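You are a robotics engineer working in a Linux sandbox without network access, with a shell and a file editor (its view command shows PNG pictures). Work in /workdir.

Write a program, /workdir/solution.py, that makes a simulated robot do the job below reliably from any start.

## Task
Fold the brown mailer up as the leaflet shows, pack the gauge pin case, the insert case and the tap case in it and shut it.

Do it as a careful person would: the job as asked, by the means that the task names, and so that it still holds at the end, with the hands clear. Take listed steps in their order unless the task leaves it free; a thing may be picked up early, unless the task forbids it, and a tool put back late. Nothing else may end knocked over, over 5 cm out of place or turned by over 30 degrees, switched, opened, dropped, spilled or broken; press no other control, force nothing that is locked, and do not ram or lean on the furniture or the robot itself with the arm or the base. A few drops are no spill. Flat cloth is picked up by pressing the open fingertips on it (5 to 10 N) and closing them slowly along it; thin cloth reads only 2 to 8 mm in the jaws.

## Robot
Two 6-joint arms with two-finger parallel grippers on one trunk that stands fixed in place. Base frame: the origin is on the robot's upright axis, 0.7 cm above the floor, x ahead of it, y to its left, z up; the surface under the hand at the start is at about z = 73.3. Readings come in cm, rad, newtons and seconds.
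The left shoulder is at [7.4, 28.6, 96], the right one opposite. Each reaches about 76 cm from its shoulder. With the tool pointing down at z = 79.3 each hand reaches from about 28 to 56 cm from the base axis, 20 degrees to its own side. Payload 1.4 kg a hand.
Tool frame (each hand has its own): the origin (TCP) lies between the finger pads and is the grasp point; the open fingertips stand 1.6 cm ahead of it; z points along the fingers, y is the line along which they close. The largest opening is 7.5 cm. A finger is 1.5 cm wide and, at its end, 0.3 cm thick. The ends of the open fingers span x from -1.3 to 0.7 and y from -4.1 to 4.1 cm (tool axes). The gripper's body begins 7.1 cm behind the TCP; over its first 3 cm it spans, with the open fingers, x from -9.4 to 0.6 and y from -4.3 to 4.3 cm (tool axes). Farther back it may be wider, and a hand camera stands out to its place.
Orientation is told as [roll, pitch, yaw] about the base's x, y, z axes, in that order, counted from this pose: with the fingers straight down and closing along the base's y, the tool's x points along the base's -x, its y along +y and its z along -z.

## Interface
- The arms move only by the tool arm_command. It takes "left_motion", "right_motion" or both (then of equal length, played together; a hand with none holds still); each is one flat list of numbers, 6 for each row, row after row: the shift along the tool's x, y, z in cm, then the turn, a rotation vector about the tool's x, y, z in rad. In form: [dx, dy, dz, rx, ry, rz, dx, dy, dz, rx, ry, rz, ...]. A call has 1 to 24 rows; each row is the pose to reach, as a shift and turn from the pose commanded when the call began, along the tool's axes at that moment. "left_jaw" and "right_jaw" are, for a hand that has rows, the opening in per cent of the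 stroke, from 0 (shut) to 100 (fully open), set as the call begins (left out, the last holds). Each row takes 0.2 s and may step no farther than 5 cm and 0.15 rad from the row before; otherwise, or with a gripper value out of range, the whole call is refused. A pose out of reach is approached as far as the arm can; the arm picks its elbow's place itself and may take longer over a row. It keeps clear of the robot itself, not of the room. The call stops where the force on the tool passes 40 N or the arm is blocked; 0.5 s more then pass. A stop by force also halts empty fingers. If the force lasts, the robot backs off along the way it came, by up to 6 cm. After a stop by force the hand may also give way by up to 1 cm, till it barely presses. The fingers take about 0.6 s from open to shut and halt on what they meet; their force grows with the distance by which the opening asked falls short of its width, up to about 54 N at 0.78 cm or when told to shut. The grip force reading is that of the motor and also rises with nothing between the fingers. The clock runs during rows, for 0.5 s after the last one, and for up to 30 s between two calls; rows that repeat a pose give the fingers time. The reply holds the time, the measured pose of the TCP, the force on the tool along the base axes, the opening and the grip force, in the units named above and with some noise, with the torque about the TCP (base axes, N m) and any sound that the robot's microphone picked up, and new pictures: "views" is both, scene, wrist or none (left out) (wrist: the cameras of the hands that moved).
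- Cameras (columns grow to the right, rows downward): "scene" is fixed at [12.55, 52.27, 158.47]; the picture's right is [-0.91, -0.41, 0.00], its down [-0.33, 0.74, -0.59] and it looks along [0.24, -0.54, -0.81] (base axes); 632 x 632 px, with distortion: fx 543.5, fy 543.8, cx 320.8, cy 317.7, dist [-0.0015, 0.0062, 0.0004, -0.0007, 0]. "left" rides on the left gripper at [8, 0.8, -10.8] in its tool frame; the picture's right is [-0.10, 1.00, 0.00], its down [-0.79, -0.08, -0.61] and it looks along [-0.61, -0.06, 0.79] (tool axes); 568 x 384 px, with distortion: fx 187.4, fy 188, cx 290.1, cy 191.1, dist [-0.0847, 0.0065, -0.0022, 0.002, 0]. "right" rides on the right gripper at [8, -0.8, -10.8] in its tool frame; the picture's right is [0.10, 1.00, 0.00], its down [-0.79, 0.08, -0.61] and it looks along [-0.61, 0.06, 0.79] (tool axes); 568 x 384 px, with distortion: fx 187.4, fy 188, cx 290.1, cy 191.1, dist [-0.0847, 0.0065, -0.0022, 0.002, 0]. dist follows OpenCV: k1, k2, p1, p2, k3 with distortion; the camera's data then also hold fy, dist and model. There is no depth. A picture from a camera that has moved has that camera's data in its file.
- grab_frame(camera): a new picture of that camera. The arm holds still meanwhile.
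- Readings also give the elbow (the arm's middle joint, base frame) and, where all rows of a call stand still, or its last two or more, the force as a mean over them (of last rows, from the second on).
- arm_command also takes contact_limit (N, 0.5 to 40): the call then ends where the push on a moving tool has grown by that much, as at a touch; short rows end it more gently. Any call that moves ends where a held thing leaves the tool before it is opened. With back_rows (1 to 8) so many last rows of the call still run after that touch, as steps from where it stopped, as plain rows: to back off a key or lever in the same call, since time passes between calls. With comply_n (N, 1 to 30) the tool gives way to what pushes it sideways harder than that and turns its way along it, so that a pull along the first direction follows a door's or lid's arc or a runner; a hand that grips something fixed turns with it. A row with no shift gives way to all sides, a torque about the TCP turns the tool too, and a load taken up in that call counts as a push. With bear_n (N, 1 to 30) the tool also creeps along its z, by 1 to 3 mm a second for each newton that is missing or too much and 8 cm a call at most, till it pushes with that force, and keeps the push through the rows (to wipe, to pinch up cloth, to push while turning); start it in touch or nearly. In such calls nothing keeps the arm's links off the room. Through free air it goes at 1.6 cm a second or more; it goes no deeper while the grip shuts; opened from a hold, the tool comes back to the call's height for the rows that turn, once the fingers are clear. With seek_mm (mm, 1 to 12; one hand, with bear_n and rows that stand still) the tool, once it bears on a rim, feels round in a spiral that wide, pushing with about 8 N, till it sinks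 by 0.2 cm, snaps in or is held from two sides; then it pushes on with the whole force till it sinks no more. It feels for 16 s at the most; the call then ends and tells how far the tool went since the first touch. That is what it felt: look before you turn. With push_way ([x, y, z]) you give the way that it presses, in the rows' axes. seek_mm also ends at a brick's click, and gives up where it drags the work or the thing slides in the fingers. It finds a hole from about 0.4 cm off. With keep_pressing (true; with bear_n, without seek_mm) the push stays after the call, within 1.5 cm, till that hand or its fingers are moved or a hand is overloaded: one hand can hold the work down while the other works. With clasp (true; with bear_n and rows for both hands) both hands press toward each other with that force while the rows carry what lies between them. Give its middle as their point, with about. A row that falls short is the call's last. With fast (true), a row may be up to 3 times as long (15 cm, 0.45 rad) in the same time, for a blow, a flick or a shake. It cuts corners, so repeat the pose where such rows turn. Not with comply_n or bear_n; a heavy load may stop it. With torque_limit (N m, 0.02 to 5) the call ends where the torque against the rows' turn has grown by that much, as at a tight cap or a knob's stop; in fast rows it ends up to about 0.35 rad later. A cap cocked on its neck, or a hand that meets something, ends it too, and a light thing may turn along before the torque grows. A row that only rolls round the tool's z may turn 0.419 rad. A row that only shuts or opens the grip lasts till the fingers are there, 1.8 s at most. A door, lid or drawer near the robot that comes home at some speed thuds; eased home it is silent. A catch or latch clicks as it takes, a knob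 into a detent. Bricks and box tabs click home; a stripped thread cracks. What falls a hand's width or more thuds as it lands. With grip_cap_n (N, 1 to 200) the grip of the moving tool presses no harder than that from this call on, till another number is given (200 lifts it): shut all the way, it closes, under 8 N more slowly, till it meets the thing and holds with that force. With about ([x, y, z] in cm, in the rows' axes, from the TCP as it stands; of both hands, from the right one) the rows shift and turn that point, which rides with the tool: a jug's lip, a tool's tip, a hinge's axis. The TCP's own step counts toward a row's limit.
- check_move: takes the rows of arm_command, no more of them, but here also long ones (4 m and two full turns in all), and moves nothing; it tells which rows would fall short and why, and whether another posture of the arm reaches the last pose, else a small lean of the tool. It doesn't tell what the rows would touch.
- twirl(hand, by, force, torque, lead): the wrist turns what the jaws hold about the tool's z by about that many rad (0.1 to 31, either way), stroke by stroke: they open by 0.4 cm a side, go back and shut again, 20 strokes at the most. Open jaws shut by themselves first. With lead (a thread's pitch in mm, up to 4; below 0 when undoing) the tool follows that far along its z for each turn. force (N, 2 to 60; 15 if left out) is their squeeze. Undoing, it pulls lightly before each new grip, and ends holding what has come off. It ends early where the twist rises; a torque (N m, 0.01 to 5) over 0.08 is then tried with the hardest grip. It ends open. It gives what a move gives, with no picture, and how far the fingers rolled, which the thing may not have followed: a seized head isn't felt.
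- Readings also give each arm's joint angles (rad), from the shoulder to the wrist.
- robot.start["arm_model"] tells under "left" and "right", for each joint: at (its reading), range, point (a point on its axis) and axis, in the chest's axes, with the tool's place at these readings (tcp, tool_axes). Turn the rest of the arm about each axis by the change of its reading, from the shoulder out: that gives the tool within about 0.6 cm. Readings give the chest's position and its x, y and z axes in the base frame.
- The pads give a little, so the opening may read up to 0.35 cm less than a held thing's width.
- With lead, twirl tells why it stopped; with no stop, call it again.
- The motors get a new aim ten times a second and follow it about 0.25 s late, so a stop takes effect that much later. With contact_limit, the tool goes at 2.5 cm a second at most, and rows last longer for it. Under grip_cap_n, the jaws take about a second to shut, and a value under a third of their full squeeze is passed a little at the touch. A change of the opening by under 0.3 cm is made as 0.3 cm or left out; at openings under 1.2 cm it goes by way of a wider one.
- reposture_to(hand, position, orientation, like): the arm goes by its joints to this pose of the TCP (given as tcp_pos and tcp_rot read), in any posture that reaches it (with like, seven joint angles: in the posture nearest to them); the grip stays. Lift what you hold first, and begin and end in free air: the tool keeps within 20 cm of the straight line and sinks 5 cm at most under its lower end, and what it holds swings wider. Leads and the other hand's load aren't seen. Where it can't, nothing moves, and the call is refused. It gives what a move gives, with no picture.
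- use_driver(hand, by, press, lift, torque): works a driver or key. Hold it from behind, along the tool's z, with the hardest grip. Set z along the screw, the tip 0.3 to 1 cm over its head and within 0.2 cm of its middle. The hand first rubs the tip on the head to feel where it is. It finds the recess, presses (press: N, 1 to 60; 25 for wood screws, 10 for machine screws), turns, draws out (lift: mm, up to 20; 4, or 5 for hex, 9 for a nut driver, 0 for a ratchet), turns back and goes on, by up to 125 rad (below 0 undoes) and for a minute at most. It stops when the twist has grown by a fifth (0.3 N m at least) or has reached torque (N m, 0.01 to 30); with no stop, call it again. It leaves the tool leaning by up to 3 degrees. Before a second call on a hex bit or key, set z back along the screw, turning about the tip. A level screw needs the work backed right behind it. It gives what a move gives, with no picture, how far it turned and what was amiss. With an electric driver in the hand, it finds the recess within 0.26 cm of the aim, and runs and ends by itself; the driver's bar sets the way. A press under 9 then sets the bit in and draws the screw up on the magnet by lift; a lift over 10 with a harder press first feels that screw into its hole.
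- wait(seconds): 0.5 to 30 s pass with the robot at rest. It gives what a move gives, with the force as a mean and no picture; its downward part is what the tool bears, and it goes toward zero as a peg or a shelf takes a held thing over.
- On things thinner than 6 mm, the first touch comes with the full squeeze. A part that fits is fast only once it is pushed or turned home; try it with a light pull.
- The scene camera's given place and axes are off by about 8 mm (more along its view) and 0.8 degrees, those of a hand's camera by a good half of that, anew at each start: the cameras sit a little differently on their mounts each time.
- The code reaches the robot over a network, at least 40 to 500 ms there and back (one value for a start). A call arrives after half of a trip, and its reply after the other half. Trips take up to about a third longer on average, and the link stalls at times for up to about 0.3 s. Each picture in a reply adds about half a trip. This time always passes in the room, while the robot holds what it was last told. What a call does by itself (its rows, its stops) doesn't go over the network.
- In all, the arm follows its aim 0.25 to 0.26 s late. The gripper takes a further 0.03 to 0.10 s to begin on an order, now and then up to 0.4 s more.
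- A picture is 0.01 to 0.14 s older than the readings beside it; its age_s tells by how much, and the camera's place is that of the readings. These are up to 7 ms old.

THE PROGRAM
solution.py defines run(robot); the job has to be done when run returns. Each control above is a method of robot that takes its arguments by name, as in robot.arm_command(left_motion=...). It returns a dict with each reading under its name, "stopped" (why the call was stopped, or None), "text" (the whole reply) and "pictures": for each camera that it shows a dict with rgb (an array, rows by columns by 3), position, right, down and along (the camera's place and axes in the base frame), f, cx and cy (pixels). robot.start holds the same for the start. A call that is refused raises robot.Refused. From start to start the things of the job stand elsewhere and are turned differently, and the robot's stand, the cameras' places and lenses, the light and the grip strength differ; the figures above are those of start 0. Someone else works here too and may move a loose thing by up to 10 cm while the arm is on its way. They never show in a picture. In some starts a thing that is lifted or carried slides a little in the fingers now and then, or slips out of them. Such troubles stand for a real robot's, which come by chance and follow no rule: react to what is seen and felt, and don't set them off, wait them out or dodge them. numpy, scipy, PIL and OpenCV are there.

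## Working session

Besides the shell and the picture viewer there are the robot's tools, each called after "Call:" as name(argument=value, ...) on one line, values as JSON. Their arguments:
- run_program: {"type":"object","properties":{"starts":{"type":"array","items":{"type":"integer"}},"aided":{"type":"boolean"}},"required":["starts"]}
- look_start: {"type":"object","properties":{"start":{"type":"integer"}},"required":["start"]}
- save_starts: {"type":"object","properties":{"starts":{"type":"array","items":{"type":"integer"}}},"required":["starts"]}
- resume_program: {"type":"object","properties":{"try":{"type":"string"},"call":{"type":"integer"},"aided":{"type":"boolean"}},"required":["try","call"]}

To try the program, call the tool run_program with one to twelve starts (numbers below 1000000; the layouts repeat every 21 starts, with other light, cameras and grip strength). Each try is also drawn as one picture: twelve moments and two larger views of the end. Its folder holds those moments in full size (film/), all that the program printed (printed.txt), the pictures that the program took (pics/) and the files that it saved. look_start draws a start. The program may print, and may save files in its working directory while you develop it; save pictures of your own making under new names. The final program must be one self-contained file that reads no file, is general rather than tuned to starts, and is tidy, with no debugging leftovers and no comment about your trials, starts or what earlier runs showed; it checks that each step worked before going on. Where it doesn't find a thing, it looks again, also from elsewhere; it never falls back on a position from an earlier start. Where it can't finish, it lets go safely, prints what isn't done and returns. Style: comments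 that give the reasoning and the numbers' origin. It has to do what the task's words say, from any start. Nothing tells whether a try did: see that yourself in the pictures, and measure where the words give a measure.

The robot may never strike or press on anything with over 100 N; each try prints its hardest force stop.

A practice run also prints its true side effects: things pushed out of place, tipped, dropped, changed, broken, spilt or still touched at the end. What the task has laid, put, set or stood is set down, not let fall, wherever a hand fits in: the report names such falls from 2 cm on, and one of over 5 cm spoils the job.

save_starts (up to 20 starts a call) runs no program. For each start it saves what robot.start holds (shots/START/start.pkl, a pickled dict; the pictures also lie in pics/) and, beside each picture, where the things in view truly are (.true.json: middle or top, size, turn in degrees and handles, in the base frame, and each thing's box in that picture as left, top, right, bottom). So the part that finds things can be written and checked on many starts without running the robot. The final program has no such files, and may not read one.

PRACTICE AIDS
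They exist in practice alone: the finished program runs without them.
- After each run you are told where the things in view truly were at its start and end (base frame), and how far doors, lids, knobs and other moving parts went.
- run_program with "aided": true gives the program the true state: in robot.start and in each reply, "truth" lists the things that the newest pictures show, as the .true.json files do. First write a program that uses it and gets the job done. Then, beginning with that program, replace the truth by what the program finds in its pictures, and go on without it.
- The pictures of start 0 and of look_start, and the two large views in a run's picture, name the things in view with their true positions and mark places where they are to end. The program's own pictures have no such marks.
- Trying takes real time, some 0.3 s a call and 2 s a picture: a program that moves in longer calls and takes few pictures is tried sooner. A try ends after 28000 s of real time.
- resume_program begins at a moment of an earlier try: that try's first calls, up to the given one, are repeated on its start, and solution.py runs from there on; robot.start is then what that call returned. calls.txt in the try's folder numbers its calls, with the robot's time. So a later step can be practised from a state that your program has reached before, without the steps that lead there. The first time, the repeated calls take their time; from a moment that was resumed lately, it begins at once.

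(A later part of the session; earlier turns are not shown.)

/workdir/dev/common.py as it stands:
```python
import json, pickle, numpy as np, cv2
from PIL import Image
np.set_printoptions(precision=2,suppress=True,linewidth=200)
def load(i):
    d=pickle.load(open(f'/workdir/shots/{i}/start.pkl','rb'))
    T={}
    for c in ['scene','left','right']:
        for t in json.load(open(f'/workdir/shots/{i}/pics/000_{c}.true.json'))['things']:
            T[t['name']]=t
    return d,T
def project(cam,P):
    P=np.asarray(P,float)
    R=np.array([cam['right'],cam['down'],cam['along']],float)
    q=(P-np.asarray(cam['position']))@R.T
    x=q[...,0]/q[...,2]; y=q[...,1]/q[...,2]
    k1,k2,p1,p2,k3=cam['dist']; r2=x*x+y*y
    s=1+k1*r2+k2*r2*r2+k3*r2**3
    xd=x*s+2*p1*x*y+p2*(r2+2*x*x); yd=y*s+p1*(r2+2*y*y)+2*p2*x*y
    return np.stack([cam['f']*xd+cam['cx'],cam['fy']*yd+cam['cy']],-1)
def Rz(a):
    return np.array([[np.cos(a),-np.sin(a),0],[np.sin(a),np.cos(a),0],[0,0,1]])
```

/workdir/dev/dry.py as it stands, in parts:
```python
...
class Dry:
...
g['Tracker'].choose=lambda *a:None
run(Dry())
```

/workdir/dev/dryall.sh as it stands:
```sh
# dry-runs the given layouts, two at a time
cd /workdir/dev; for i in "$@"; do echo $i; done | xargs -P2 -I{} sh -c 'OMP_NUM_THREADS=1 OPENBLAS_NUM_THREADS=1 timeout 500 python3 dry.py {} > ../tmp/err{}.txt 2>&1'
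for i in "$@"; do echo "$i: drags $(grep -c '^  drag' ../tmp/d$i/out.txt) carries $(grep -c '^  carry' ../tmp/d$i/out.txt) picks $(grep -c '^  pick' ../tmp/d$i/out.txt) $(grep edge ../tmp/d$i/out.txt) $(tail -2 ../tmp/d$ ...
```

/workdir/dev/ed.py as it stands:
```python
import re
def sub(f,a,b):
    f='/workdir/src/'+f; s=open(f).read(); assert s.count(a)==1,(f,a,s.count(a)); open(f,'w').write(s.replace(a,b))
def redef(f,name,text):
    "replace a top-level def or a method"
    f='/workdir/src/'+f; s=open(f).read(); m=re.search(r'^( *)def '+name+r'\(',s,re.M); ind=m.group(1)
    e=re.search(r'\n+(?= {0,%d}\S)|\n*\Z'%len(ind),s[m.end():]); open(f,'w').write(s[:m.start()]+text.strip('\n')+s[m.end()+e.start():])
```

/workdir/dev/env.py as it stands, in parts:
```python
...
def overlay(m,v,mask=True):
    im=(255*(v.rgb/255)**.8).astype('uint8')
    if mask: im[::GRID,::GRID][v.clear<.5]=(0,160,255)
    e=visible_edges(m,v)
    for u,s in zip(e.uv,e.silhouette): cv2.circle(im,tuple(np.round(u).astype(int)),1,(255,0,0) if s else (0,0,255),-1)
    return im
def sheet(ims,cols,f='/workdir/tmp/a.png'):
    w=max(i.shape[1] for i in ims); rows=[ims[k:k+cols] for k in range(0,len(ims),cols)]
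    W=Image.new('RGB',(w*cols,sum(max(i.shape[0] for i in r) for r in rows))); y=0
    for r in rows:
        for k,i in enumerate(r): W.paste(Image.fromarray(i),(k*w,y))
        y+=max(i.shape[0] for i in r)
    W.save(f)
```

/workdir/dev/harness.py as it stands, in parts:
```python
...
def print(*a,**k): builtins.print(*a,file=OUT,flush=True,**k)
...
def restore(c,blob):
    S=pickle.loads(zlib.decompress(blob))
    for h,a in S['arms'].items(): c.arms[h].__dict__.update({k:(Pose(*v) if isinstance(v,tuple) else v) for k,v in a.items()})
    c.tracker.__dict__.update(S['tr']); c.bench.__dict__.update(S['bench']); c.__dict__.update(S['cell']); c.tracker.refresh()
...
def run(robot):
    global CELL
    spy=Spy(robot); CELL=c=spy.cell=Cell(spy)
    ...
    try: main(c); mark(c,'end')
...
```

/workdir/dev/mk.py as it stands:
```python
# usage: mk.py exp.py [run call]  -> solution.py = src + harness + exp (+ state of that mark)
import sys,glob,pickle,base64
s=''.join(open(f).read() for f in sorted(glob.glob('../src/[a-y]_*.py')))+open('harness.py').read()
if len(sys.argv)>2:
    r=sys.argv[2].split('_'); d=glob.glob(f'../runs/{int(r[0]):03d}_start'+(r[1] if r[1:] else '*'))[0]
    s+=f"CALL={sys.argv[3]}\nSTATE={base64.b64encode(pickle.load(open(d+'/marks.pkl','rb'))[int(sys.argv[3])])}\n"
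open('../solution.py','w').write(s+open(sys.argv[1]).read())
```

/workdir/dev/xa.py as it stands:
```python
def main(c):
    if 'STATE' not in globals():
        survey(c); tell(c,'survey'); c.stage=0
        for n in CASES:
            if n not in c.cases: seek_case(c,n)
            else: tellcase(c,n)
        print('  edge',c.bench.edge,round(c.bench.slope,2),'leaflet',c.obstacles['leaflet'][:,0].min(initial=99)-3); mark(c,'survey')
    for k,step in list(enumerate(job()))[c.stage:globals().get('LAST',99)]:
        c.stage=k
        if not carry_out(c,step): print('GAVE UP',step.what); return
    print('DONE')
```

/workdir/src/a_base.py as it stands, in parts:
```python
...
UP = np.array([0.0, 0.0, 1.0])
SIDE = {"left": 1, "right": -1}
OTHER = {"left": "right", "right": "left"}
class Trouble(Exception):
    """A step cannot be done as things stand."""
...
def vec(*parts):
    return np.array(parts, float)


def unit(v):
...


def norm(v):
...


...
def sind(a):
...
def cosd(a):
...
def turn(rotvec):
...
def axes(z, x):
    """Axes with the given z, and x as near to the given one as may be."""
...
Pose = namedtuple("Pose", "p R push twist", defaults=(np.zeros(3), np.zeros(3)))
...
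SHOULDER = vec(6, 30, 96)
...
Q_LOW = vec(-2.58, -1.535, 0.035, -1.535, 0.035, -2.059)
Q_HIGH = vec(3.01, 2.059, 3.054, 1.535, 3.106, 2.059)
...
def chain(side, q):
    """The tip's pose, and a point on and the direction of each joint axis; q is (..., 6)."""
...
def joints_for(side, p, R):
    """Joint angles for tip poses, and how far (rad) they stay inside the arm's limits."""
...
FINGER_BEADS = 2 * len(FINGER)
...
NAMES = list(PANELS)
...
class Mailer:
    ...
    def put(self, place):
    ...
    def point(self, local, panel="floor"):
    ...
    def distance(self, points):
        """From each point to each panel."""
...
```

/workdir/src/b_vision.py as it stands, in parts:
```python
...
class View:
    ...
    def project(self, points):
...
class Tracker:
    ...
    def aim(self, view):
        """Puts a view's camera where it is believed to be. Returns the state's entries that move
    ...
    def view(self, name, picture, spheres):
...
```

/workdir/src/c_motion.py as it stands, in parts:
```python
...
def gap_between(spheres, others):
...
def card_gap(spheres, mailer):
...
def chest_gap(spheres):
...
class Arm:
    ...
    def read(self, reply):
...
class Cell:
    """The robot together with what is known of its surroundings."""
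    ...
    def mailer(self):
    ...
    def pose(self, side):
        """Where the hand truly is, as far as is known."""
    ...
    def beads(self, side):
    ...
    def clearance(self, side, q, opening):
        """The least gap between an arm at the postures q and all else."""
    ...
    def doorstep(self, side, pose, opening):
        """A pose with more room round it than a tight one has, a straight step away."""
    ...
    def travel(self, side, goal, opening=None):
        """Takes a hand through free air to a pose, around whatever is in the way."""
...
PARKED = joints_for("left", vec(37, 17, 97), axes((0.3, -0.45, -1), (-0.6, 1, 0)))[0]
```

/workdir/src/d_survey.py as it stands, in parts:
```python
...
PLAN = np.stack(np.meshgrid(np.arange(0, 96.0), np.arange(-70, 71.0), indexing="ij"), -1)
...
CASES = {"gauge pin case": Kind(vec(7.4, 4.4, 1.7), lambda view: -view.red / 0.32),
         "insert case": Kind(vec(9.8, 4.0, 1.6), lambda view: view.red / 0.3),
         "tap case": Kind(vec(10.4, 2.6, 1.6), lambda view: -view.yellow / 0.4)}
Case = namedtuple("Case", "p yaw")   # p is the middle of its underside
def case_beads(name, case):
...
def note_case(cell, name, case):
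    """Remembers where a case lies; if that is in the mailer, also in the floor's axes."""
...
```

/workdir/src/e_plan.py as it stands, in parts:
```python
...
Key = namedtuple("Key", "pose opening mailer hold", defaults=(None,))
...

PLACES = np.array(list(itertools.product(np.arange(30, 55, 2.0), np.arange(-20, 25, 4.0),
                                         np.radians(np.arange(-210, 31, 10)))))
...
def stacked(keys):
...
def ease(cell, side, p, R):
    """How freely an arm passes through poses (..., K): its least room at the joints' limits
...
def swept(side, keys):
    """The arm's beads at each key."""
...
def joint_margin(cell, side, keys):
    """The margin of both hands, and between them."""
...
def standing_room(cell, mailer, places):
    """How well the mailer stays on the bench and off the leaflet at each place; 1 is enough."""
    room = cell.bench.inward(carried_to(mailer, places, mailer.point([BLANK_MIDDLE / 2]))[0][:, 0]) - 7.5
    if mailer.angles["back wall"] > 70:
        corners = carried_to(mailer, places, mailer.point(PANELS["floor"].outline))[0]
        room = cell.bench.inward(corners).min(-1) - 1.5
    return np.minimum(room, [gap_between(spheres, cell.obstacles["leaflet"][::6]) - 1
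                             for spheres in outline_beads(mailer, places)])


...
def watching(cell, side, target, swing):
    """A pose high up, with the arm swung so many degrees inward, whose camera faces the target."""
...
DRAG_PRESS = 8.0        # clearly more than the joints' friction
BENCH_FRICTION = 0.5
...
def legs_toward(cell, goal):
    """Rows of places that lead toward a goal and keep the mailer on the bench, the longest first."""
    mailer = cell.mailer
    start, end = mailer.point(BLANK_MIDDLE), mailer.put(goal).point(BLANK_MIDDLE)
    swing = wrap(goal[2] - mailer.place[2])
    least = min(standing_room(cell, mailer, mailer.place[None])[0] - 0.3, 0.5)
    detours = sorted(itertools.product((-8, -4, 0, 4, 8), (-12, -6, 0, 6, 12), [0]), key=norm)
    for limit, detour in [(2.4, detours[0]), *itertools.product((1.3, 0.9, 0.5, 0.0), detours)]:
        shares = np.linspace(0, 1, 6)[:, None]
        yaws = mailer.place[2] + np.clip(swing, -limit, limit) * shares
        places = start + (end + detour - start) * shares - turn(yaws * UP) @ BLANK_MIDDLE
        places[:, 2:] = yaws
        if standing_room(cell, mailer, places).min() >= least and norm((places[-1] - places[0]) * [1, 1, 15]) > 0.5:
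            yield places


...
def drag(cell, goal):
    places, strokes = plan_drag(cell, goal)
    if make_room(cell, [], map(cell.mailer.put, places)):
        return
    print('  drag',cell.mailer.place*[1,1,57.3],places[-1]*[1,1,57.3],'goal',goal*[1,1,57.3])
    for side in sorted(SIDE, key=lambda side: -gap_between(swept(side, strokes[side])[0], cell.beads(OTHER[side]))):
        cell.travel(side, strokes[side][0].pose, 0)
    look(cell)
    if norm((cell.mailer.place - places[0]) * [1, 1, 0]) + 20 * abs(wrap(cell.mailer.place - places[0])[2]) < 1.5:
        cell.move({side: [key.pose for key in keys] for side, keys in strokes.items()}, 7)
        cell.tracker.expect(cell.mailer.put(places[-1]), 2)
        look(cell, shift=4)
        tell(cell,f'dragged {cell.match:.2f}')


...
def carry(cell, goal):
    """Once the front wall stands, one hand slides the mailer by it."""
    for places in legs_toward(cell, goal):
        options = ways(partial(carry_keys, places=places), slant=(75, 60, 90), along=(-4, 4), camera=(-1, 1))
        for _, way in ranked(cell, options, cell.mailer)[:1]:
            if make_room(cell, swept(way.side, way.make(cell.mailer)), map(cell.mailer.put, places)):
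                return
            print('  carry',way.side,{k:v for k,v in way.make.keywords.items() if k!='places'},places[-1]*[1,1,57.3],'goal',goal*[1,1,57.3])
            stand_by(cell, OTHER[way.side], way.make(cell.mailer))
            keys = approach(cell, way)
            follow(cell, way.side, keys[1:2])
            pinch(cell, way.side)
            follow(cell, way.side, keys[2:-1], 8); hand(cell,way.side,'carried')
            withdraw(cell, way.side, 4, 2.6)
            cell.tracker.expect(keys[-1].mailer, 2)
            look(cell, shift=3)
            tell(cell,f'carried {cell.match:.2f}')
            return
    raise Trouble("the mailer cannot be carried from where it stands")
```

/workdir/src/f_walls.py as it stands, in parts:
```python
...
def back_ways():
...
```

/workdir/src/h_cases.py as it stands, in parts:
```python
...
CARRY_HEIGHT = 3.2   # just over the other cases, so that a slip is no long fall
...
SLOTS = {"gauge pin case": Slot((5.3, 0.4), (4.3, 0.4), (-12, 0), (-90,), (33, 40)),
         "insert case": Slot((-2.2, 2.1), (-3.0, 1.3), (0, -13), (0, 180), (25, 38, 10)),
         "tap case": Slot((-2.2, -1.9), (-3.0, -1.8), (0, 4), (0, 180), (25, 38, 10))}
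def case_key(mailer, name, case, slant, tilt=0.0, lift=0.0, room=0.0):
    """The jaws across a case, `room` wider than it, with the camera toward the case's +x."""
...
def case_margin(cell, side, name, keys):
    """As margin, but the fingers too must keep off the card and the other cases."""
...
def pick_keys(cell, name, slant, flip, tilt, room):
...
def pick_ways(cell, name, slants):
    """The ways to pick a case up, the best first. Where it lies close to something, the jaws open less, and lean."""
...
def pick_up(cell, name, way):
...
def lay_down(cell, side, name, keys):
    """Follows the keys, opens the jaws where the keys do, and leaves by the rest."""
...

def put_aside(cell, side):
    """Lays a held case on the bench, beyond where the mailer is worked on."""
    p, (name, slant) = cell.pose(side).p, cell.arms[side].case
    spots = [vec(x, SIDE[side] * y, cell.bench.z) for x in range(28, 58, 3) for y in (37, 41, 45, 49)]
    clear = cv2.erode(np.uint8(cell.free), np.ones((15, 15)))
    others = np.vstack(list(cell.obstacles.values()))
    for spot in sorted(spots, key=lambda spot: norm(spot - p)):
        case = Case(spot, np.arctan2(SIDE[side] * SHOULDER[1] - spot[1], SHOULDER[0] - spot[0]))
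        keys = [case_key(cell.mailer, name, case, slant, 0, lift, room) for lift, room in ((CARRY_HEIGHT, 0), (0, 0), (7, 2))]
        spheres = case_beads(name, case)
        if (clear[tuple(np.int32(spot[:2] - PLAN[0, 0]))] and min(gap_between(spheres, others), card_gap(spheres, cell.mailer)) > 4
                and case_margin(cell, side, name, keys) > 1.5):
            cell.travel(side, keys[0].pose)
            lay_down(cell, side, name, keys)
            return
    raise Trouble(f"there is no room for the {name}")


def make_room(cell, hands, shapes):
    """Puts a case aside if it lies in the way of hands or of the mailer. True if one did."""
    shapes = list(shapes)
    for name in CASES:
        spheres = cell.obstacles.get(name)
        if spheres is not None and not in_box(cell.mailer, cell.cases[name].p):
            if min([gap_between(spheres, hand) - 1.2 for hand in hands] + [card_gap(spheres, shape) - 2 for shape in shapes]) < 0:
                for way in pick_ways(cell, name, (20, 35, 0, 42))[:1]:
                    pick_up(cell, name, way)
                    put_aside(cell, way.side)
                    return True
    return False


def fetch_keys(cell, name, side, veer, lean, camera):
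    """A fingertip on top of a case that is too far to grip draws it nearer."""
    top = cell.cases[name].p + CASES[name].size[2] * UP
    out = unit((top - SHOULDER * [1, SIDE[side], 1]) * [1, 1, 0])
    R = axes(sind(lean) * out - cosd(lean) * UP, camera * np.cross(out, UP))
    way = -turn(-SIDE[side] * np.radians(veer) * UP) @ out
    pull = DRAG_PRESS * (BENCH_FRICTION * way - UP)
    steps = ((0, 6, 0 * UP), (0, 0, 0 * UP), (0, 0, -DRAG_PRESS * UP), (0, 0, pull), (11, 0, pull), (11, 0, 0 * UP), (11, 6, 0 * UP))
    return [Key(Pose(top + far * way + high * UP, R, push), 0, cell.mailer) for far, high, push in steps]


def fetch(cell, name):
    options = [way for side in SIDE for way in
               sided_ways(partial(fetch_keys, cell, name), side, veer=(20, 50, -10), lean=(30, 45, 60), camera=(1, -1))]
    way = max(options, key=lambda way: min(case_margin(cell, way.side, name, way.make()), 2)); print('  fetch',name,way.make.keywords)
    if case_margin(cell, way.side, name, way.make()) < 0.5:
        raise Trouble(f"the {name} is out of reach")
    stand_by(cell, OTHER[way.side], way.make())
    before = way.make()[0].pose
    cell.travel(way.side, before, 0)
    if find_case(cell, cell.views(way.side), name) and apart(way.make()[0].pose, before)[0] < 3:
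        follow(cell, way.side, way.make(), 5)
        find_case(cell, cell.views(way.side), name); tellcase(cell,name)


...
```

```bash
cd /workdir/dev; cat > t.py <<'E'
exec(open('ed.py').read())
sub('h_cases.py','def put_aside(cell, side):','def put_aside(cell, side, hands=()):')
sub('h_cases.py','beyond where the mailer is worked on."""','beyond where the mailer is worked on and where hands are to go."""')
sub('h_cases.py','others = np.vstack(list(cell.obstacles.values()))','others = np.vstack([*cell.obstacles.values(), *hands])')
sub('h_cases.py','''                    put_aside(cell, way.side)
                    return True''','''                    put_aside(cell, way.side, hands)
                    return True''')
E
python3 t.py
python3 - <<'E'
s=open('dry.py').read()
s=s.replace("run(Dry())","""_sv=g['survey']
def sv(c):
    _sv(c)
    if 'slow' in sys.argv: return
    def lk(c,*a,**k):
        for name, case in list(c.inside.items()): note_case(c, name, Case(c.mailer.point(case.p), case.yaw + c.mailer.place[2]))
        return []
    g['look']=lk; g['snap']=lambda *a:None; g['Tracker'].likeliest=lambda t,v,S,*a:S[len(S)//2]; g['seat_in_jaws']=lambda *a:np.zeros(2); g['Cell'].views=lambda *a:[]
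g['survey']=sv
run(Dry())""")
open('dry.py','w').write(s)
E
python3 mk.py xa.py; time sh dryall.sh 0 1 2 3 4 5 6 7 8 9
```

```text
Still running in the background as job /tmp/bash_jobs.1000/ec75d1bbbd26 (pid 7906).
```

```bash
cat /tmp/bash_jobs.1000/ec75d1bbbd26/stdout
```

```text
0: drags 1 carries 2 picks 9   edge 22.5 0.0 leaflet 69.0 GAVE UP pack the gauge pin case == MARK 340 end t 607.4999999999995 cpu 20 
1: drags 1 carries 0 picks 1   edge 23.5 -0.12 leaflet 69.0 GAVE UP fold the left front ear == MARK 83 end t 160.6 cpu 34 
      1 fold the left front ear: no free way for the left hand	TROUBLE 27 ['carry_out', 'fold_ear', 'arrange', 'carry', 'make_room', 'pick_up', 'stand_by', 'travel', 'route']
      7 fold the left front ear: no free way for the left hand	TROUBLE 16 ['carry_out', 'clear_hands', 'stand_by', 'travel', 'route']
2: drags 0 carries 7 picks 6   edge 20.5 -0.03 leaflet 72.0 DONE == MARK 468 end t 858.6999999999996 cpu 35 
3: drags 1 carries 8 picks 5   edge 30.5 0.05 leaflet 74.0 DONE == MARK 487 end t 896.9999999999993 cpu 33 
4: drags 3 carries 0 picks 128   edge 17.0 0.06 leaflet 59.0 GAVE UP fold the back wall == MARK 1359 end t 1961.4999999999916 cpu 305 
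      8 fold the back wall: the mailer cannot be brought within reach	TROUBLE 9 ['carry_out', 'raise_back_wall', 'arrange']
5: drags 0 carries 5 picks 5   edge 31.5 0.15 leaflet 81.0 DONE == MARK 441 end t 815.5999999999993 cpu 18 
6: drags 1 carries 0 picks 128   edge 17.0 -0.03 leaflet 64.0 GAVE UP fold the back wall == MARK 1344 end t 1927.1999999999923 cpu 341 
      8 fold the back wall: the mailer cannot be brought within reach	TROUBLE 9 ['carry_out', 'raise_back_wall', 'arrange']
7: drags 1 carries 0 picks 128   edge 17.5 -0.06 leaflet 65.0 GAVE UP fold the back wall == MARK 1338 end t 1900.7999999999913 cpu 372 
      8 fold the back wall: the mailer cannot be brought within reach	TROUBLE 9 ['carry_out', 'raise_back_wall', 'arrange']
8: drags 1 carries 9 picks 5   edge 32.5 0.0 leaflet 76.0 DONE == MARK 490 end t 918.4999999999998 cpu 38 
9: drags 1 carries 7 picks 6   edge 18.5 0.09 leaflet 56.0 DONE == MARK 481 end t 889.1999999999992 cpu 32 
```

```bash
cd /workdir/dev; for i in 0 4 6; do echo == $i; grep -E '^  (pick|cs|carry|pack|drag)' ../tmp/d$i/out.txt | head -24 | tail -14 | cut -c1-150; done; echo; grep -E '^  (pick|carry|pack|drag|ear|side|wing|tuck|lid|back)' ../tmp/d3/out.txt | cut -c1-170;  grep -v '^    ' ../tmp/d1/out.txt | head -30 | cut -c1-150
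```

```text
== 0
  cs 268 gauge 0.00 [ 31. -45.] 149 | None 0 None
  cs 277 gauge 0.00 [ 31. -45.] 149 | None 0 None
  pick gauge pin case right {'slant': 0, 'flip': 0, 'tilt': 0, 'room': 2.6}
  cs 278 gauge 0.00 [ 31. -45.] 149 | None 0 None
  cs 286 gauge 0.00 [ 31. -45.] 149 | None 0 None
  pick gauge pin case right {'slant': 0, 'flip': 0, 'tilt': 0, 'room': 2.6}
  cs 287 gauge 0.00 [ 31. -45.] 149 | None 0 None
  cs 295 gauge 0.00 [ 31. -45.] 149 | None 0 None
  pick gauge pin case right {'slant': 0, 'flip': 0, 'tilt': 0, 'room': 2.6}
  cs 296 gauge 0.00 [ 31. -45.] 149 | None 0 None
  cs 304 gauge 0.00 [ 31. -45.] 149 | None 0 None
  pick gauge pin case right {'slant': 0, 'flip': 0, 'tilt': 0, 'room': 2.6}
  cs 305 gauge 0.00 [ 31. -45.] 149 | None 0 None
  cs 313 gauge 0.00 [ 31. -45.] 149 | None 0 None
== 4
  cs 83 inser 0.00 [49. 37.] 9 | None 0 None
  cs 92 inser 0.00 [49. 37.] 9 | None 0 None
  pick insert case left {'slant': 20, 'flip': 0, 'tilt': 0, 'room': 2.6}
  cs 93 inser 0.00 [49. 37.] 9 | None 0 None
  cs 102 inser 0.00 [49. 37.] 9 | None 0 None
  pick insert case left {'slant': 20, 'flip': 0, 'tilt': 0, 'room': 2.6}
  cs 103 inser 0.00 [49. 37.] 9 | None 0 None
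  cs 112 inser 0.00 [49. 37.] 9 | None 0 None
  pick insert case left {'slant': 20, 'flip': 0, 'tilt': 0, 'room': 2.6}
  cs 113 inser 0.00 [49. 37.] 9 | None 0 None
  cs 122 inser 0.00 [49. 37.] 9 | None 0 None
  pick insert case left {'slant': 20, 'flip': 0, 'tilt': 0, 'room': 2.6}
  cs 123 inser 0.00 [49. 37.] 9 | None 0 None
  cs 132 inser 0.00 [49. 37.] 9 | None 0 None
== 6
  pick tap case right {'slant': 20, 'flip': 0, 'tilt': 0, 'room': 2.6}
  cs 78 tap c 0.00 [ 52. -37.] 171 | None 0 None
  cs 87 tap c 0.00 [ 52. -37.] 171 | None 0 None
  pick tap case right {'slant': 20, 'flip': 0, 'tilt': 0, 'room': 2.6}
  cs 88 tap c 0.00 [ 52. -37.] 171 | None 0 None
  cs 97 tap c 0.00 [ 52. -37.] 171 | None 0 None
  pick tap case right {'slant': 20, 'flip': 0, 'tilt': 0, 'room': 2.6}
  cs 98 tap c 0.00 [ 52. -37.] 171 | None 0 None
  cs 107 tap c 0.00 [ 52. -37.] 171 | None 0 None
  pick tap case right {'slant': 20, 'flip': 0, 'tilt': 0, 'room': 2.6}
  cs 108 tap c 0.00 [ 52. -37.] 171 | None 0 None
  cs 117 tap c 0.00 [ 52. -37.] 171 | None 0 None
  pick tap case right {'slant': 20, 'flip': 0, 'tilt': 0, 'room': 2.6}
  cs 118 tap c 0.00 [ 52. -37.] 171 | None 0 None

  pick gauge pin case right {'slant': 20, 'flip': 0, 'tilt': 0, 'room': 2.6}
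  pick tap case right {'slant': 35, 'flip': 0, 'tilt': 0, 'room': 2.6}
  drag [  41.93    0.72 -110.05] [  48.     -4.   -140.01] goal [  48.     -4.   -140.01]
  back right {'side': 'right', 'yielding': 45, 'tilt': 25, 'held': Grasp(panel='front wall', along=-3.0, slant=80, camera=1)}
  carry right {'slant': 75, 'along': 4, 'camera': 1} [ 46.    -4.   -90.01] goal [ 46.    -4.   -90.01]
  ear left {'wall': 'front', 'side': 'left', 'camera': -1, 'roll': 0, 'held': Grasp(panel='front wall', along=5.0, slant=60, camera=1)}
  ear left {'wall': 'back', 'side': 'left', 'camera': 1, 'roll': 0.15, 'held': Grasp(panel='front wall', along=5.0, slant=60, camera=1)}
  ear right {'wall': 'front', 'side': 'right', 'camera': 1, 'roll': 0, 'held': Grasp(panel='front wall', along=-5.0, slant=60, camera=-1)}
  ear right {'wall': 'back', 'side': 'right', 'camera': 1, 'roll': 0, 'held': Grasp(panel='front wall', along=-5.0, slant=60, camera=-1)}
  side left {'side': 'left', 'lean': 25, 'held': Grasp(panel='front wall', along=5.0, slant=45, camera=1)}
  side right {'side': 'right', 'lean': 25, 'held': Grasp(panel='front wall', along=-5.0, slant=45, camera=-1)}
  pack {'name': 'gauge pin case', 'slant': 33, 'side': 'right', 'yaw': -90}
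  pick gauge pin case right {'slant': 33, 'flip': 0, 'tilt': 0, 'room': 2.6}
  carry left {'slant': 75, 'along': -4, 'camera': -1} [ 46.    -4.   -80.01] goal [ 46.    -4.   -80.01]
  pack {'name': 'insert case', 'slant': 25, 'side': 'left', 'yaw': 180}
  pick insert case left {'slant': 25, 'flip': 3.141592653589793, 'tilt': 0, 'room': 2.6}
  carry left {'slant': 75, 'along': -4, 'camera': -1} [  44.     -4.   -120.01] goal [  44.     -4.   -120.01]
  pack {'name': 'tap case', 'slant': 25, 'side': 'right', 'yaw': 0}
  pick tap case right {'slant': 25, 'flip': 0, 'tilt': 0, 'room': 2.6}
  carry left {'slant': 75, 'along': -4, 'camera': -1} [ 40.    12.   -90.01] goal [ 40.    12.   -90.01]
  wing left {'side': 'left', 'lean': 42}
  carry left {'slant': 75, 'along': -4, 'camera': -1} [ 40.   -12.   -90.01] goal [ 40.   -12.   -90.01]
  wing right {'side': 'right', 'lean': 42}
  carry right {'slant': 75, 'along': -4, 'camera': 1} [  46.    -12.   -130.01] goal [  42.    -12.   -130.01]
  carry right {'slant': 75, 'along': -4, 'camera': 1} [  42.    -18.   -130.01] goal [  42.    -12.   -130.01]
  carry right {'slant': 75, 'along': -4, 'camera': 1} [  42.    -12.   -130.01] goal [  42.    -12.   -130.01]
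  tuck {'side': 'right', 'sway': 38, 'slant': 56, 'held': Grasp(panel='front wall', along=-5.0, slant=45, camera=-1)}
  lid right {'lean': 20, 'camera': 1}
  >> 21 survey [41.5 -2.4 73.6] -35 | None None 
  cs 21 gauge 0.00 [ 40.9 -23.6] 85 | None 0 None
  cs 21 inser 0.00 [30.  29.3] 112 | None 0 None
  cs 21 tap c 0.00 [ 64.5 -28.1] 48 | None 0 None
  edge 23.5 -0.12 leaflet 69.0
== MARK 21 survey t 31.5 cpu 3
  pry left {'lean': 0, 'along': -5, 'camera': -1}
  >> 33 0.00 [41.5 -2.4 73.6] -35 | None None FW=35/nan?
== MARK 33 fold the front wall t 53.39999999999999 cpu 3
  drag [ 41.53  -2.44 -35.04] [ 44.   4. -30.] goal [ 44.   4. -30.]
  >> 40 dragged 0.00 [44.   4.  73.6] -30 | None None FW=35/nan?
  fold left {'slant': 60, 'along': 5, 'camera': -1}
  >> 54 0.00 [44.   4.  73.6] -30 | None None FW=90/nan? RFE=-15/nan? LFE=-15/nan?
== MARK 54 fold the front wall t 103.39999999999996 cpu 5
  back left {'side': 'left', 'yielding': 45, 'tilt': 25, 'held': Grasp(panel='front wall', along=3.0, slant=80, camera=-1)}
  >> 66 hanging 48 [43.7  3.6 80.9] -30 | None None FW=48/nan? RFE=-15/nan? LFE=-15/nan?
  >> 66 tipped 0.00 [43.7  3.6 80.9] -30 | None None FW=48/nan? RFE=-15/nan? LFE=-15/nan?
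  >> 68 near 0.00 [43.7  3.6 80.9] -30 | None None FW=48/nan? RFE=-15/nan? LFE=-15/nan?
  >> 83 0.00 [44.   4.  73.6] -30 | None None FW=90/nan? BW=90/nan? RFE=-15/nan? RBE=-8/nan? LFE=-15/nan? LBE=-8/nan?
== MARK 83 fold the back wall t 160.6 cpu 6
  pick gauge pin case right {'slant': 20, 'flip': 0, 'tilt': 0, 'room': 2.6}
fold the left front ear: no free way for the left hand
TROUBLE 27 ['carry_out', 'fold_ear', 'arrange', 'carry', 'make_room', 'pick_up', 'stand_by', 'travel', 'route']
fold the left front ear: no free way for the left hand
TROUBLE 16 ['carry_out', 'clear_hands', 'stand_by', 'travel', 'route']
fold the left front ear: no free way for the left hand
TROUBLE 16 ['carry_out', 'clear_hands', 'stand_by', 'travel', 'route']
fold the left front ear: no free way for the left hand
TROUBLE 16 ['carry_out', 'clear_hands', 'stand_by', 'travel', 'route']
fold the left front ear: no free way for the left hand
```

```bash
cd /workdir/dev; cat > t.py <<'E'
exec(open('ed.py').read())
redef('h_cases.py','put_aside','''
def put_aside(cell, side, spare=lambda spheres: 9):
    """Lays a held case on the bench where it can be taken up for packing, with room to spare."""
    p, (name, slant) = cell.pose(side).p, cell.arms[side].case
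    spots = [vec(x, SIDE[side] * y, cell.bench.z) for x in range(28, 58, 3) for y in range(37, 60, 4)]
    clear = cv2.erode(np.uint8(cell.free), np.ones((15, 15)))
    others = np.vstack(list(cell.obstacles.values()))
    for spot in sorted(spots, key=lambda spot: norm(spot - p)):
        case = Case(spot, np.arctan2(SIDE[side] * SHOULDER[1] - spot[1], SHOULDER[0] - spot[0]))
        keys = [case_key(cell.mailer, name, case, slant, 0, lift, room) for lift, room in ((CARRY_HEIGHT, 0), (0, 0), (7, 2))]
        again = [case_key(cell.mailer, name, case, SLOTS[name].slants[0], 0, lift, 2.6) for lift in (7, 0)]
        spheres = case_beads(name, case)
        if (clear[tuple(np.int32(spot[:2] - PLAN[0, 0]))]
                and min(gap_between(spheres, others), card_gap(spheres, cell.mailer), spare(spheres) + 2) > 4
                and case_margin(cell, side, name, keys + again) > 1.5):
            cell.travel(side, keys[0].pose)
            lay_down(cell, side, name, keys)
            return
    raise Trouble(f"there is no room for the {name}")
''')
redef('h_cases.py','make_room','''
def make_room(cell, hands, shapes):
    """Puts a case aside if it lies in the way of hands or of the mailer. True if one did."""
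    def spare(spheres):
        return min([gap_between(spheres, hand) - 1.2 for hand in hands] + [card_gap(spheres, shape) - 2 for shape in shapes])

    for name in cell.cases:
        if name not in cell.inside and spare(cell.obstacles[name]) < 0:
            for way in pick_ways(cell, name, (20, 35, 0, 42))[:1]:
                pick_up(cell, name, way)
                put_aside(cell, way.side, spare)
                return True
    return False
''')
sub('e_plan.py','make_room(cell, [], map(cell.mailer.put, places))','make_room(cell, [], [*map(cell.mailer.put, places)])')
sub('e_plan.py','way.make(cell.mailer)), map(cell.mailer.put, places))','way.make(cell.mailer)), [*map(cell.mailer.put, places)])')
sub('e_plan.py','[0] - 0.3, 0.5)','[0] - 0.3, 0)')
E
python3 t.py; cat > dbg.py <<'E'
# exec'd: gives c restored from a dry or real run's mark: D=folder, K=mark
exec(open('env.py').read())
from common import load
_o=os.getcwd(); os.chdir('/workdir/tmp'); exec(open('/workdir/dev/harness.py').read()); os.chdir(_o); del print
def state(D,K=None):
    if not D.startswith('d'): r=D.split('_'); D=glob.glob(f'../runs/{int(r[0]):03d}_start'+(r[1] if r[1:] else '*'))[0]
    else: D='../tmp/'+D
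    class R: start=load(3)[0]
    c=Cell(R); M=pickle.load(open(D+'/marks.pkl','rb')); restore(c,M[K or max(M)]); return c
def why(c,side,keys,first=FINGER_BEADS):
    q,room=joints_for(side,*stacked(keys))
    print(' room',room, 'ease',ease(c,side,*stacked(keys)))
    for sp,k,qq in zip(swept(side,keys),keys,q):
        s=sp[first:]; D=np.c_[k.mailer.distance(s[:,:3]),s[:,2]-c.bench.z]-s[:,3:]; i,j=np.unravel_index(D.argmin(),D.shape)
        print('  ',np.degrees(qq).round(),round(D.min(),1),i+first,(NAMES+['bench'])[j],'chest',chest_gap(sp).round(1),'leaf',gap_between(sp,c.obstacles['leaflet']).round(1),'other',gap_between(sp,c.beads(OTHER[side])).round(1))
E
cat > t.py <<'E'
exec(open('dbg.py').read())
c=state('d1',83)
why(c,'left',[Key(c.pose('left'),2.6,c.mailer),Key(c.doorstep('left',c.pose('left'),2.6),2.6,c.mailer)]+[Key(watching(c,'left',c.mailer.p,s),7.5,c.mailer) for s in range(20,-70,-15)],0)
print(c.pose('left').p,c.doorstep('left',c.pose('left'),2.6).p)
E
python3 t.py
```

```text
 room [0.19 0.19 0.64 0.54 0.46 0.39 0.35 0.31] ease 1.1502011358638597
   [ 22.   2. 164. -33.  83.  -4.] 1.7 23 left lid wing chest 2.2 leaf 35.1 other 29.6
   [ 22.   2. 164. -33.  83.  -4.] 1.7 23 left lid wing chest 2.2 leaf 35.1 other 29.6
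   [ 18.  -4. 109.  51.  80. -26.] 7.3 3 tuck flap chest 16.2 leaf 31.5 other 23.4
   [  3.  -0. 105.  57.  77. -43.] 12.3 9 tuck flap chest 16.2 leaf 30.5 other 31.1
   [-12.   2. 102.  62.  76. -54.] 19.0 3 left lid wing chest 16.2 leaf 33.5 other 39.1
   [-26.   4. 100.  65.  76. -64.] 22.6 1 bench chest 16.2 leaf 39.0 other 46.9
   [-40.   5.  98.  68.  77. -72.] 22.6 1 bench chest 14.7 leaf 46.0 other 48.3
   [-54.   6.  98.  70.  79. -79.] 22.6 1 bench chest 14.1 leaf 53.7 other 49.1
[33.48 16.59 79.71] [33.48 16.59 79.71]
```

```bash
cd /workdir/dev; cat > t.py <<'E'
exec(open('ed.py').read())
redef('c_motion.py','route','''
    def route(self, side, start, end, opening, berth=2.5):
        """Postures from start to end that keep a berth from everything, except next to the two ends."""
        tight = self.clearance(side, np.array([start, end]), opening)

        def line(a, b, step=0.035):
            return np.linspace(a, b, int(norm((a - b) * [1, 1, 1, 0.6, 0.5, 0.3]) / step) + 2)

        def free(a, b):
            for q in (line(a, b, 0.15), line(a, b)):
                need = np.minimum(tight[0] + 2 * berth * norm(q - start), tight[1] + 2 * berth * norm(q - end)) - 0.4
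                if (self.clearance(side, q, opening) < np.minimum(need, berth)).any():
                    return False
            return True

        # Two trees of free straight lines grow from the ends till one line joins them. A branch
        # either swings the joints or just shifts the hand, which is the way out of a narrow spot.
        rng = np.random.default_rng(0)
        trees, way = ([[start]], [[end]]), [start, end] if free(start, end) else None
        for attempt in range(500):
            if way:
                break
            own, other = trees[attempt % 2], trees[1 - attempt % 2]
            branch = own[rng.integers(len(own))]
            toward = (PARKED, (start + end) / 2)[rng.integers(2)]
            q = branch[-1] + (toward - branch[-1]) * rng.random() + rng.normal(0, rng.uniform(0.05, 0.45), 6)
            if rng.random() < 0.4:
                p, R = chain(side, branch[-1])[:2]
                q = joints_for(side, p + rng.normal(0, 3, 3), R)[0]
            q = np.clip(q, Q_LOW + 0.08, Q_HIGH - 0.08)
            if free(branch[-1], q):
                own.append(branch + [q])
                partner = min(other, key=lambda known: norm(known[-1] - q))
                if free(q, partner[-1]):
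                    way = (own[-1] + partner[::-1])[::1 - 2 * (attempt % 2)]
        if not way and berth > 1:
            return self.route(side, start, end, opening, berth - 0.8)
        if not way:
            raise Trouble(f"no free way for the {side} hand")
        k = 1
        while k < len(way) - 1:
            if free(way[k - 1], way[k + 1]):
                del way[k]
            else:
                k += 1
        return np.concatenate([line(a, b, 0.06)[1:] for a, b in zip(way, way[1:])])
''')
E
python3 t.py; python3 mk.py xa.py; sed -i 's/timeout 500/timeout 120/' dryall.sh; time sh dryall.sh 0 1 4 6 7 10 11 12 13 14 15 16 17 18 19 20
```

```text
0: drags 1 carries 5 picks 4   edge 22.5 0.0 leaflet 69.0 DONE == MARK 440 end t 815.4999999999993 cpu 23 
1: drags 1 carries 5 picks 5   edge 23.5 -0.12 leaflet 69.0 DONE == MARK 446 end t 846.8999999999997 cpu 30 
4: drags 3 carries 6 picks 4   edge 17.0 0.06 leaflet 59.0 DONE == MARK 511 end t 902.7999999999989 cpu 39 
6: drags 1 carries 7 picks 7   edge 17.0 -0.03 leaflet 64.0 DONE == MARK 492 end t 896.0999999999989 cpu 36 
7: drags 1 carries 4 picks 2   edge 17.5 -0.06 leaflet 65.0 GAVE UP pack the gauge pin case == MARK 302 end t 553.9000000000004 cpu 34 
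      8 pack the gauge pin case: the gauge pin case is out of reach	TROUBLE 9 ['carry_out', 'pack', 'fetch']
10: drags 1 carries 7 picks 5   edge 19.5 0.06 leaflet 66.0 DONE == MARK 471 end t 854.1999999999998 cpu 39 
11: drags 0 carries 8 picks 4   edge 32.5 -0.1 leaflet 79.0 DONE == MARK 470 end t 871.8999999999999 cpu 31 
12: drags 0 carries 6 picks 4   edge 23.5 0.08 leaflet 72.0 DONE == MARK 447 end t 820.9999999999997 cpu 24 
13: drags 1 carries 0 picks 1   edge 16.5 -0.03 leaflet 63.0 GAVE UP fold the back wall == MARK 71 end t 135.7 cpu 21 
      8 fold the back wall: the mailer cannot be brought within reach	TROUBLE 9 ['carry_out', 'raise_back_wall', 'arrange']
14: drags 1 carries 6 picks 3   edge 31.5 0.12 leaflet 81.0 DONE == MARK 434 end t 816.6999999999996 cpu 23 
15: drags 1 carries 6 picks 5   edge 27.5 -0.09 leaflet 77.0 DONE == MARK 462 end t 867.2999999999997 cpu 33 
16: drags 1 carries 6 picks 4   edge 21.5 0.0 leaflet 71.0 DONE == MARK 442 end t 819.3000000000001 cpu 30 
17: drags 1 carries 7 picks 4   edge 22.0 0.12 leaflet 69.0 DONE == MARK 456 end t 840.0999999999997 cpu 42 
18: drags 1 carries 7 picks 4   edge 26.0 -0.06 leaflet 68.0 DONE == MARK 450 end t 833.2999999999997 cpu 31 
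19: drags 1 carries 9 picks 4   edge 34.0 0.12 leaflet 84.0 DONE == MARK 489 end t 940.9999999999998 cpu 32 
20: drags 1 carries 6 picks 5   edge 26.5 0.12 leaflet 76.0 DONE == MARK 451 end t 842.9999999999999 cpu 29 
real	4m16.060s
user	8m7.584s
sys	0m9.606s
```

```bash
cd /workdir/dev; cat > t.py <<'E'
exec(open('dbg.py').read())
c=state('d7'); print(c.mailer.place,c.cases)
n='gauge pin case'
for f in (0,np.pi):
  why(c,'right',pick_keys(c,n,20,f,0,2.6),4)
c=state('d13'); print(c.mailer.place)
L=c.obstacles['leaflet']; print(L[::6,:3].min(0),L[::6,:3].max(0)); print([ (t['name'],t.get('centre'),t.get('size'),t.get('yaw')) for t in load(13)[1].values() if 'leaf' in t['name']])
keep=L
for L in (keep,keep[:0]):
  c.obstacles['leaflet']=L
  for x in (38,40,42,44,46):
    print(x,'  '.join(''.join('.' if r<0 else str(int(min(r,2.4)*4)) for r in [max(joint_margin(c,w.side,w.make(c.mailer.put(vec(x,y,np.radians(a))))) for w in back_ways()) for a in (-170,-160,-150,-140,-130,-120,-60,-50,-40,-30,-20,-10)]) for y in (-16,-8,0,8,16)))
E
python3 t.py
```

```text
[42.   -8.   -1.57] {'gauge pin case': Case(p=array([ 25.6 , -16.3 ,  73.98]), yaw=np.float64(-0.2792526803190927)), 'insert case': Case(p=array([31.9 , 38.1 , 73.98]), yaw=np.float64(0.5235987755982988)), 'tap case': Case(p=array([ 43.  , -49.  ,  73.98]), yaw=np.float64(2.667192770797886))}
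 room [-0.29 -0.29 -0.29] ease -2.889071903200904
   [  31.   10.  129.   54.   75. -135.] 7.8 54 right lid wing chest 2.2 leaf 31.2 other 23.6
   [  31.   15.  133.   46.   75. -135.] 4.8 5 bench chest 1.9 leaf 30.5 other 24.8
   [  31.   22.  135.   37.   75. -135.] 1.3 5 bench chest 1.9 leaf 29.8 other 25.5
 room [0.56 0.5  0.45] ease -3.2
   [ 39.  -2. 143.  28. 106.  53.] 8.3 4 bench chest -0.7 leaf 36.9 other 21.9
   [ 39.   4. 147.  17. 106.  53.] 4.8 4 bench chest -2.2 leaf 36.2 other 22.8
   [ 39.  13. 149.   6. 106.  53.] 1.3 4 bench chest -2.2 leaf 35.5 other 24.1
[40.   -8.   -2.62]
[ 66.   -32.    73.36] [86.   49.   73.36]
[]
38 ............  ............  ............  ............  ............
40 ........0...  ...0........  ............  ........0...  ...0........
42 ........8...  ...3....3...  ...13..31...  ...3....3...  ...8........
44 ........94..  ..43....74..  ..464..464..  ..47....34..  ..49........
46 .......699..  ..82...099..  ..982..289..  ..990...28..  ..996.......
38 ............  ............  ............  ............  ............
40 ........0...  ...0........  ............  ........0...  ...0........
42 ........8...  ...3....3...  ...13..31...  ...3....3...  ...8........
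44 ........94..  ..43....74..  ..464..464..  ..47....34..  ..49........
46 .......699..  ..82...099..  ..982..289..  ..990...28..  ..996.......
```

```bash
cd /workdir/dev; cat > t.py <<'E'
exec(open('dbg.py').read())
c=state('d7'); n='gauge pin case'
for sl in (-30,-20,-10,0,10,20):
  print(sl,[(h,round(f),t,round(case_margin(c,h,n,pick_keys(c,n,sl,f,t,2.6)),1)) for h in SIDE for f in (0,np.pi) for t in (0,13,-13) if case_margin(c,h,n,pick_keys(c,n,sl,f,t,2.6))>0])
c=state('d13'); d,T=load(13); v=c.tracker.view('scene',d['pictures']['scene'],np.array([[0,0,0,1.]])); c.tracker.aim(v)
im=overlay(c.mailer,v,False)
for u in v.project(c.obstacles['leaflet'][::6,:3]-[3,0,0]): cv2.circle(im,tuple(np.int32(u)),2,(0,255,0),-1)
sheet([cv2.resize(im,None,fx=1.5,fy=1.5)],1)
P=np.array([(x,y,np.radians(a)) for x,y,a in [(42,-16,-40),(42,16,-140),(44,-16,-30),(44,0,-140),(44,0,-40),(46,0,-150),(46,0,-30),(46,-8,-150),(46,8,-30)]])
print(standing_room(c,c.mailer,P))
E
python3 t.py
```

```text
-30 []
-20 []
-10 [('right', 3, 0, np.float64(0.3))]
0 []
10 []
20 []
[-0.93 -2.92 -1.04 -1.88 -3.79 -4.   -4.17 -3.21 -3.55]
```

View /workdir/tmp/a.png

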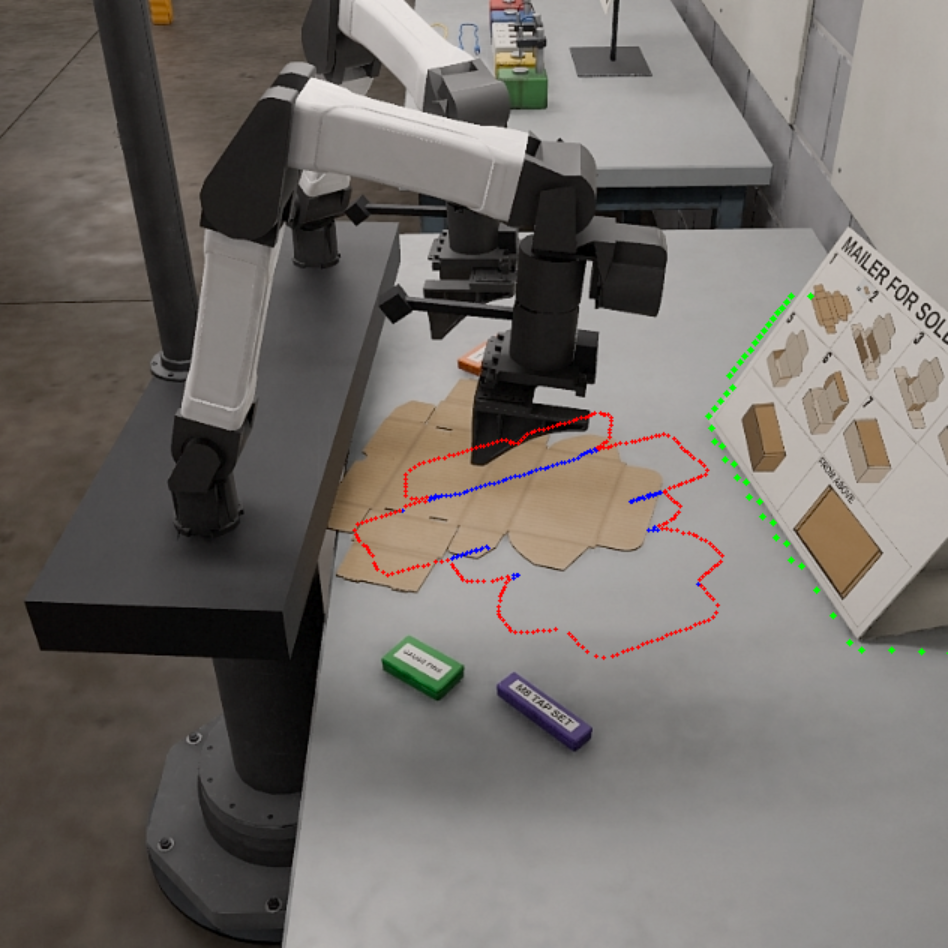

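```bash
cd /workdir/dev; cat > t.py <<'E'
exec(open('ed.py').read())
sub('e_plan.py','cell.obstacles["leaflet"][::6]) - 1\n','cell.obstacles["leaflet"][::6]) + 0.3\n')
sub('e_plan.py','np.arange(-20, 25, 4.0)','np.arange(-24, 25, 4.0)')
redef('h_cases.py','fetch_keys','''
def fetch_keys(cell, name, side, veer, lean, camera):
    """A fingertip on top of a case that cannot be gripped draws it toward where the arm works best."""
    top = cell.cases[name].p + CASES[name].size[2] * UP
    out = unit((top - SHOULDER * [1, SIDE[side], 1]) * [1, 1, 0])
    R = axes(sind(lean) * out - cosd(lean) * UP, camera * np.cross(out, UP))
    way = turn(np.radians(veer) * UP) @ unit((vec(42, 38 * SIDE[side], 0) - top) * [1, 1, 0])
    pull = DRAG_PRESS * (BENCH_FRICTION * way - UP)
    steps = ((0, 6, 0 * UP), (0, 0, 0 * UP), (0, 0, -DRAG_PRESS * UP), (0, 0, pull), (11, 0, pull), (11, 0, 0 * UP), (11, 6, 0 * UP))
    return [Key(Pose(top + far * way + high * UP, R, push), 0, cell.mailer) for far, high, push in steps]
''')
sub('h_cases.py','veer=(20, 50, -10), lean=(30, 45, 60), camera=(1, -1))]','veer=(0, 35, -35), lean=(0, 30, 45, 60), camera=(1, -1))]')
E
python3 t.py; python3 mk.py xa.py; sh dryall.sh 7 13; grep -A2 fetch ../tmp/d7/out.txt
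```

```text
7: drags 1 carries 7 picks 6   edge 17.5 -0.06 leaflet 65.0 DONE == MARK 474 end t 866.4999999999993 cpu 30 
13: drags 1 carries 7 picks 6   edge 16.5 -0.03 leaflet 63.0 DONE == MARK 481 end t 885.3999999999995 cpu 38 
  fetch gauge pin case {'side': 'right', 'veer': 0, 'lean': 0, 'camera': -1}
  cs 280 gauge 0.00 [ 32.2 -25.1] 164 | None 0 None
== MARK 280 pack the gauge pin case t 513.1000000000005 cpu 21
```

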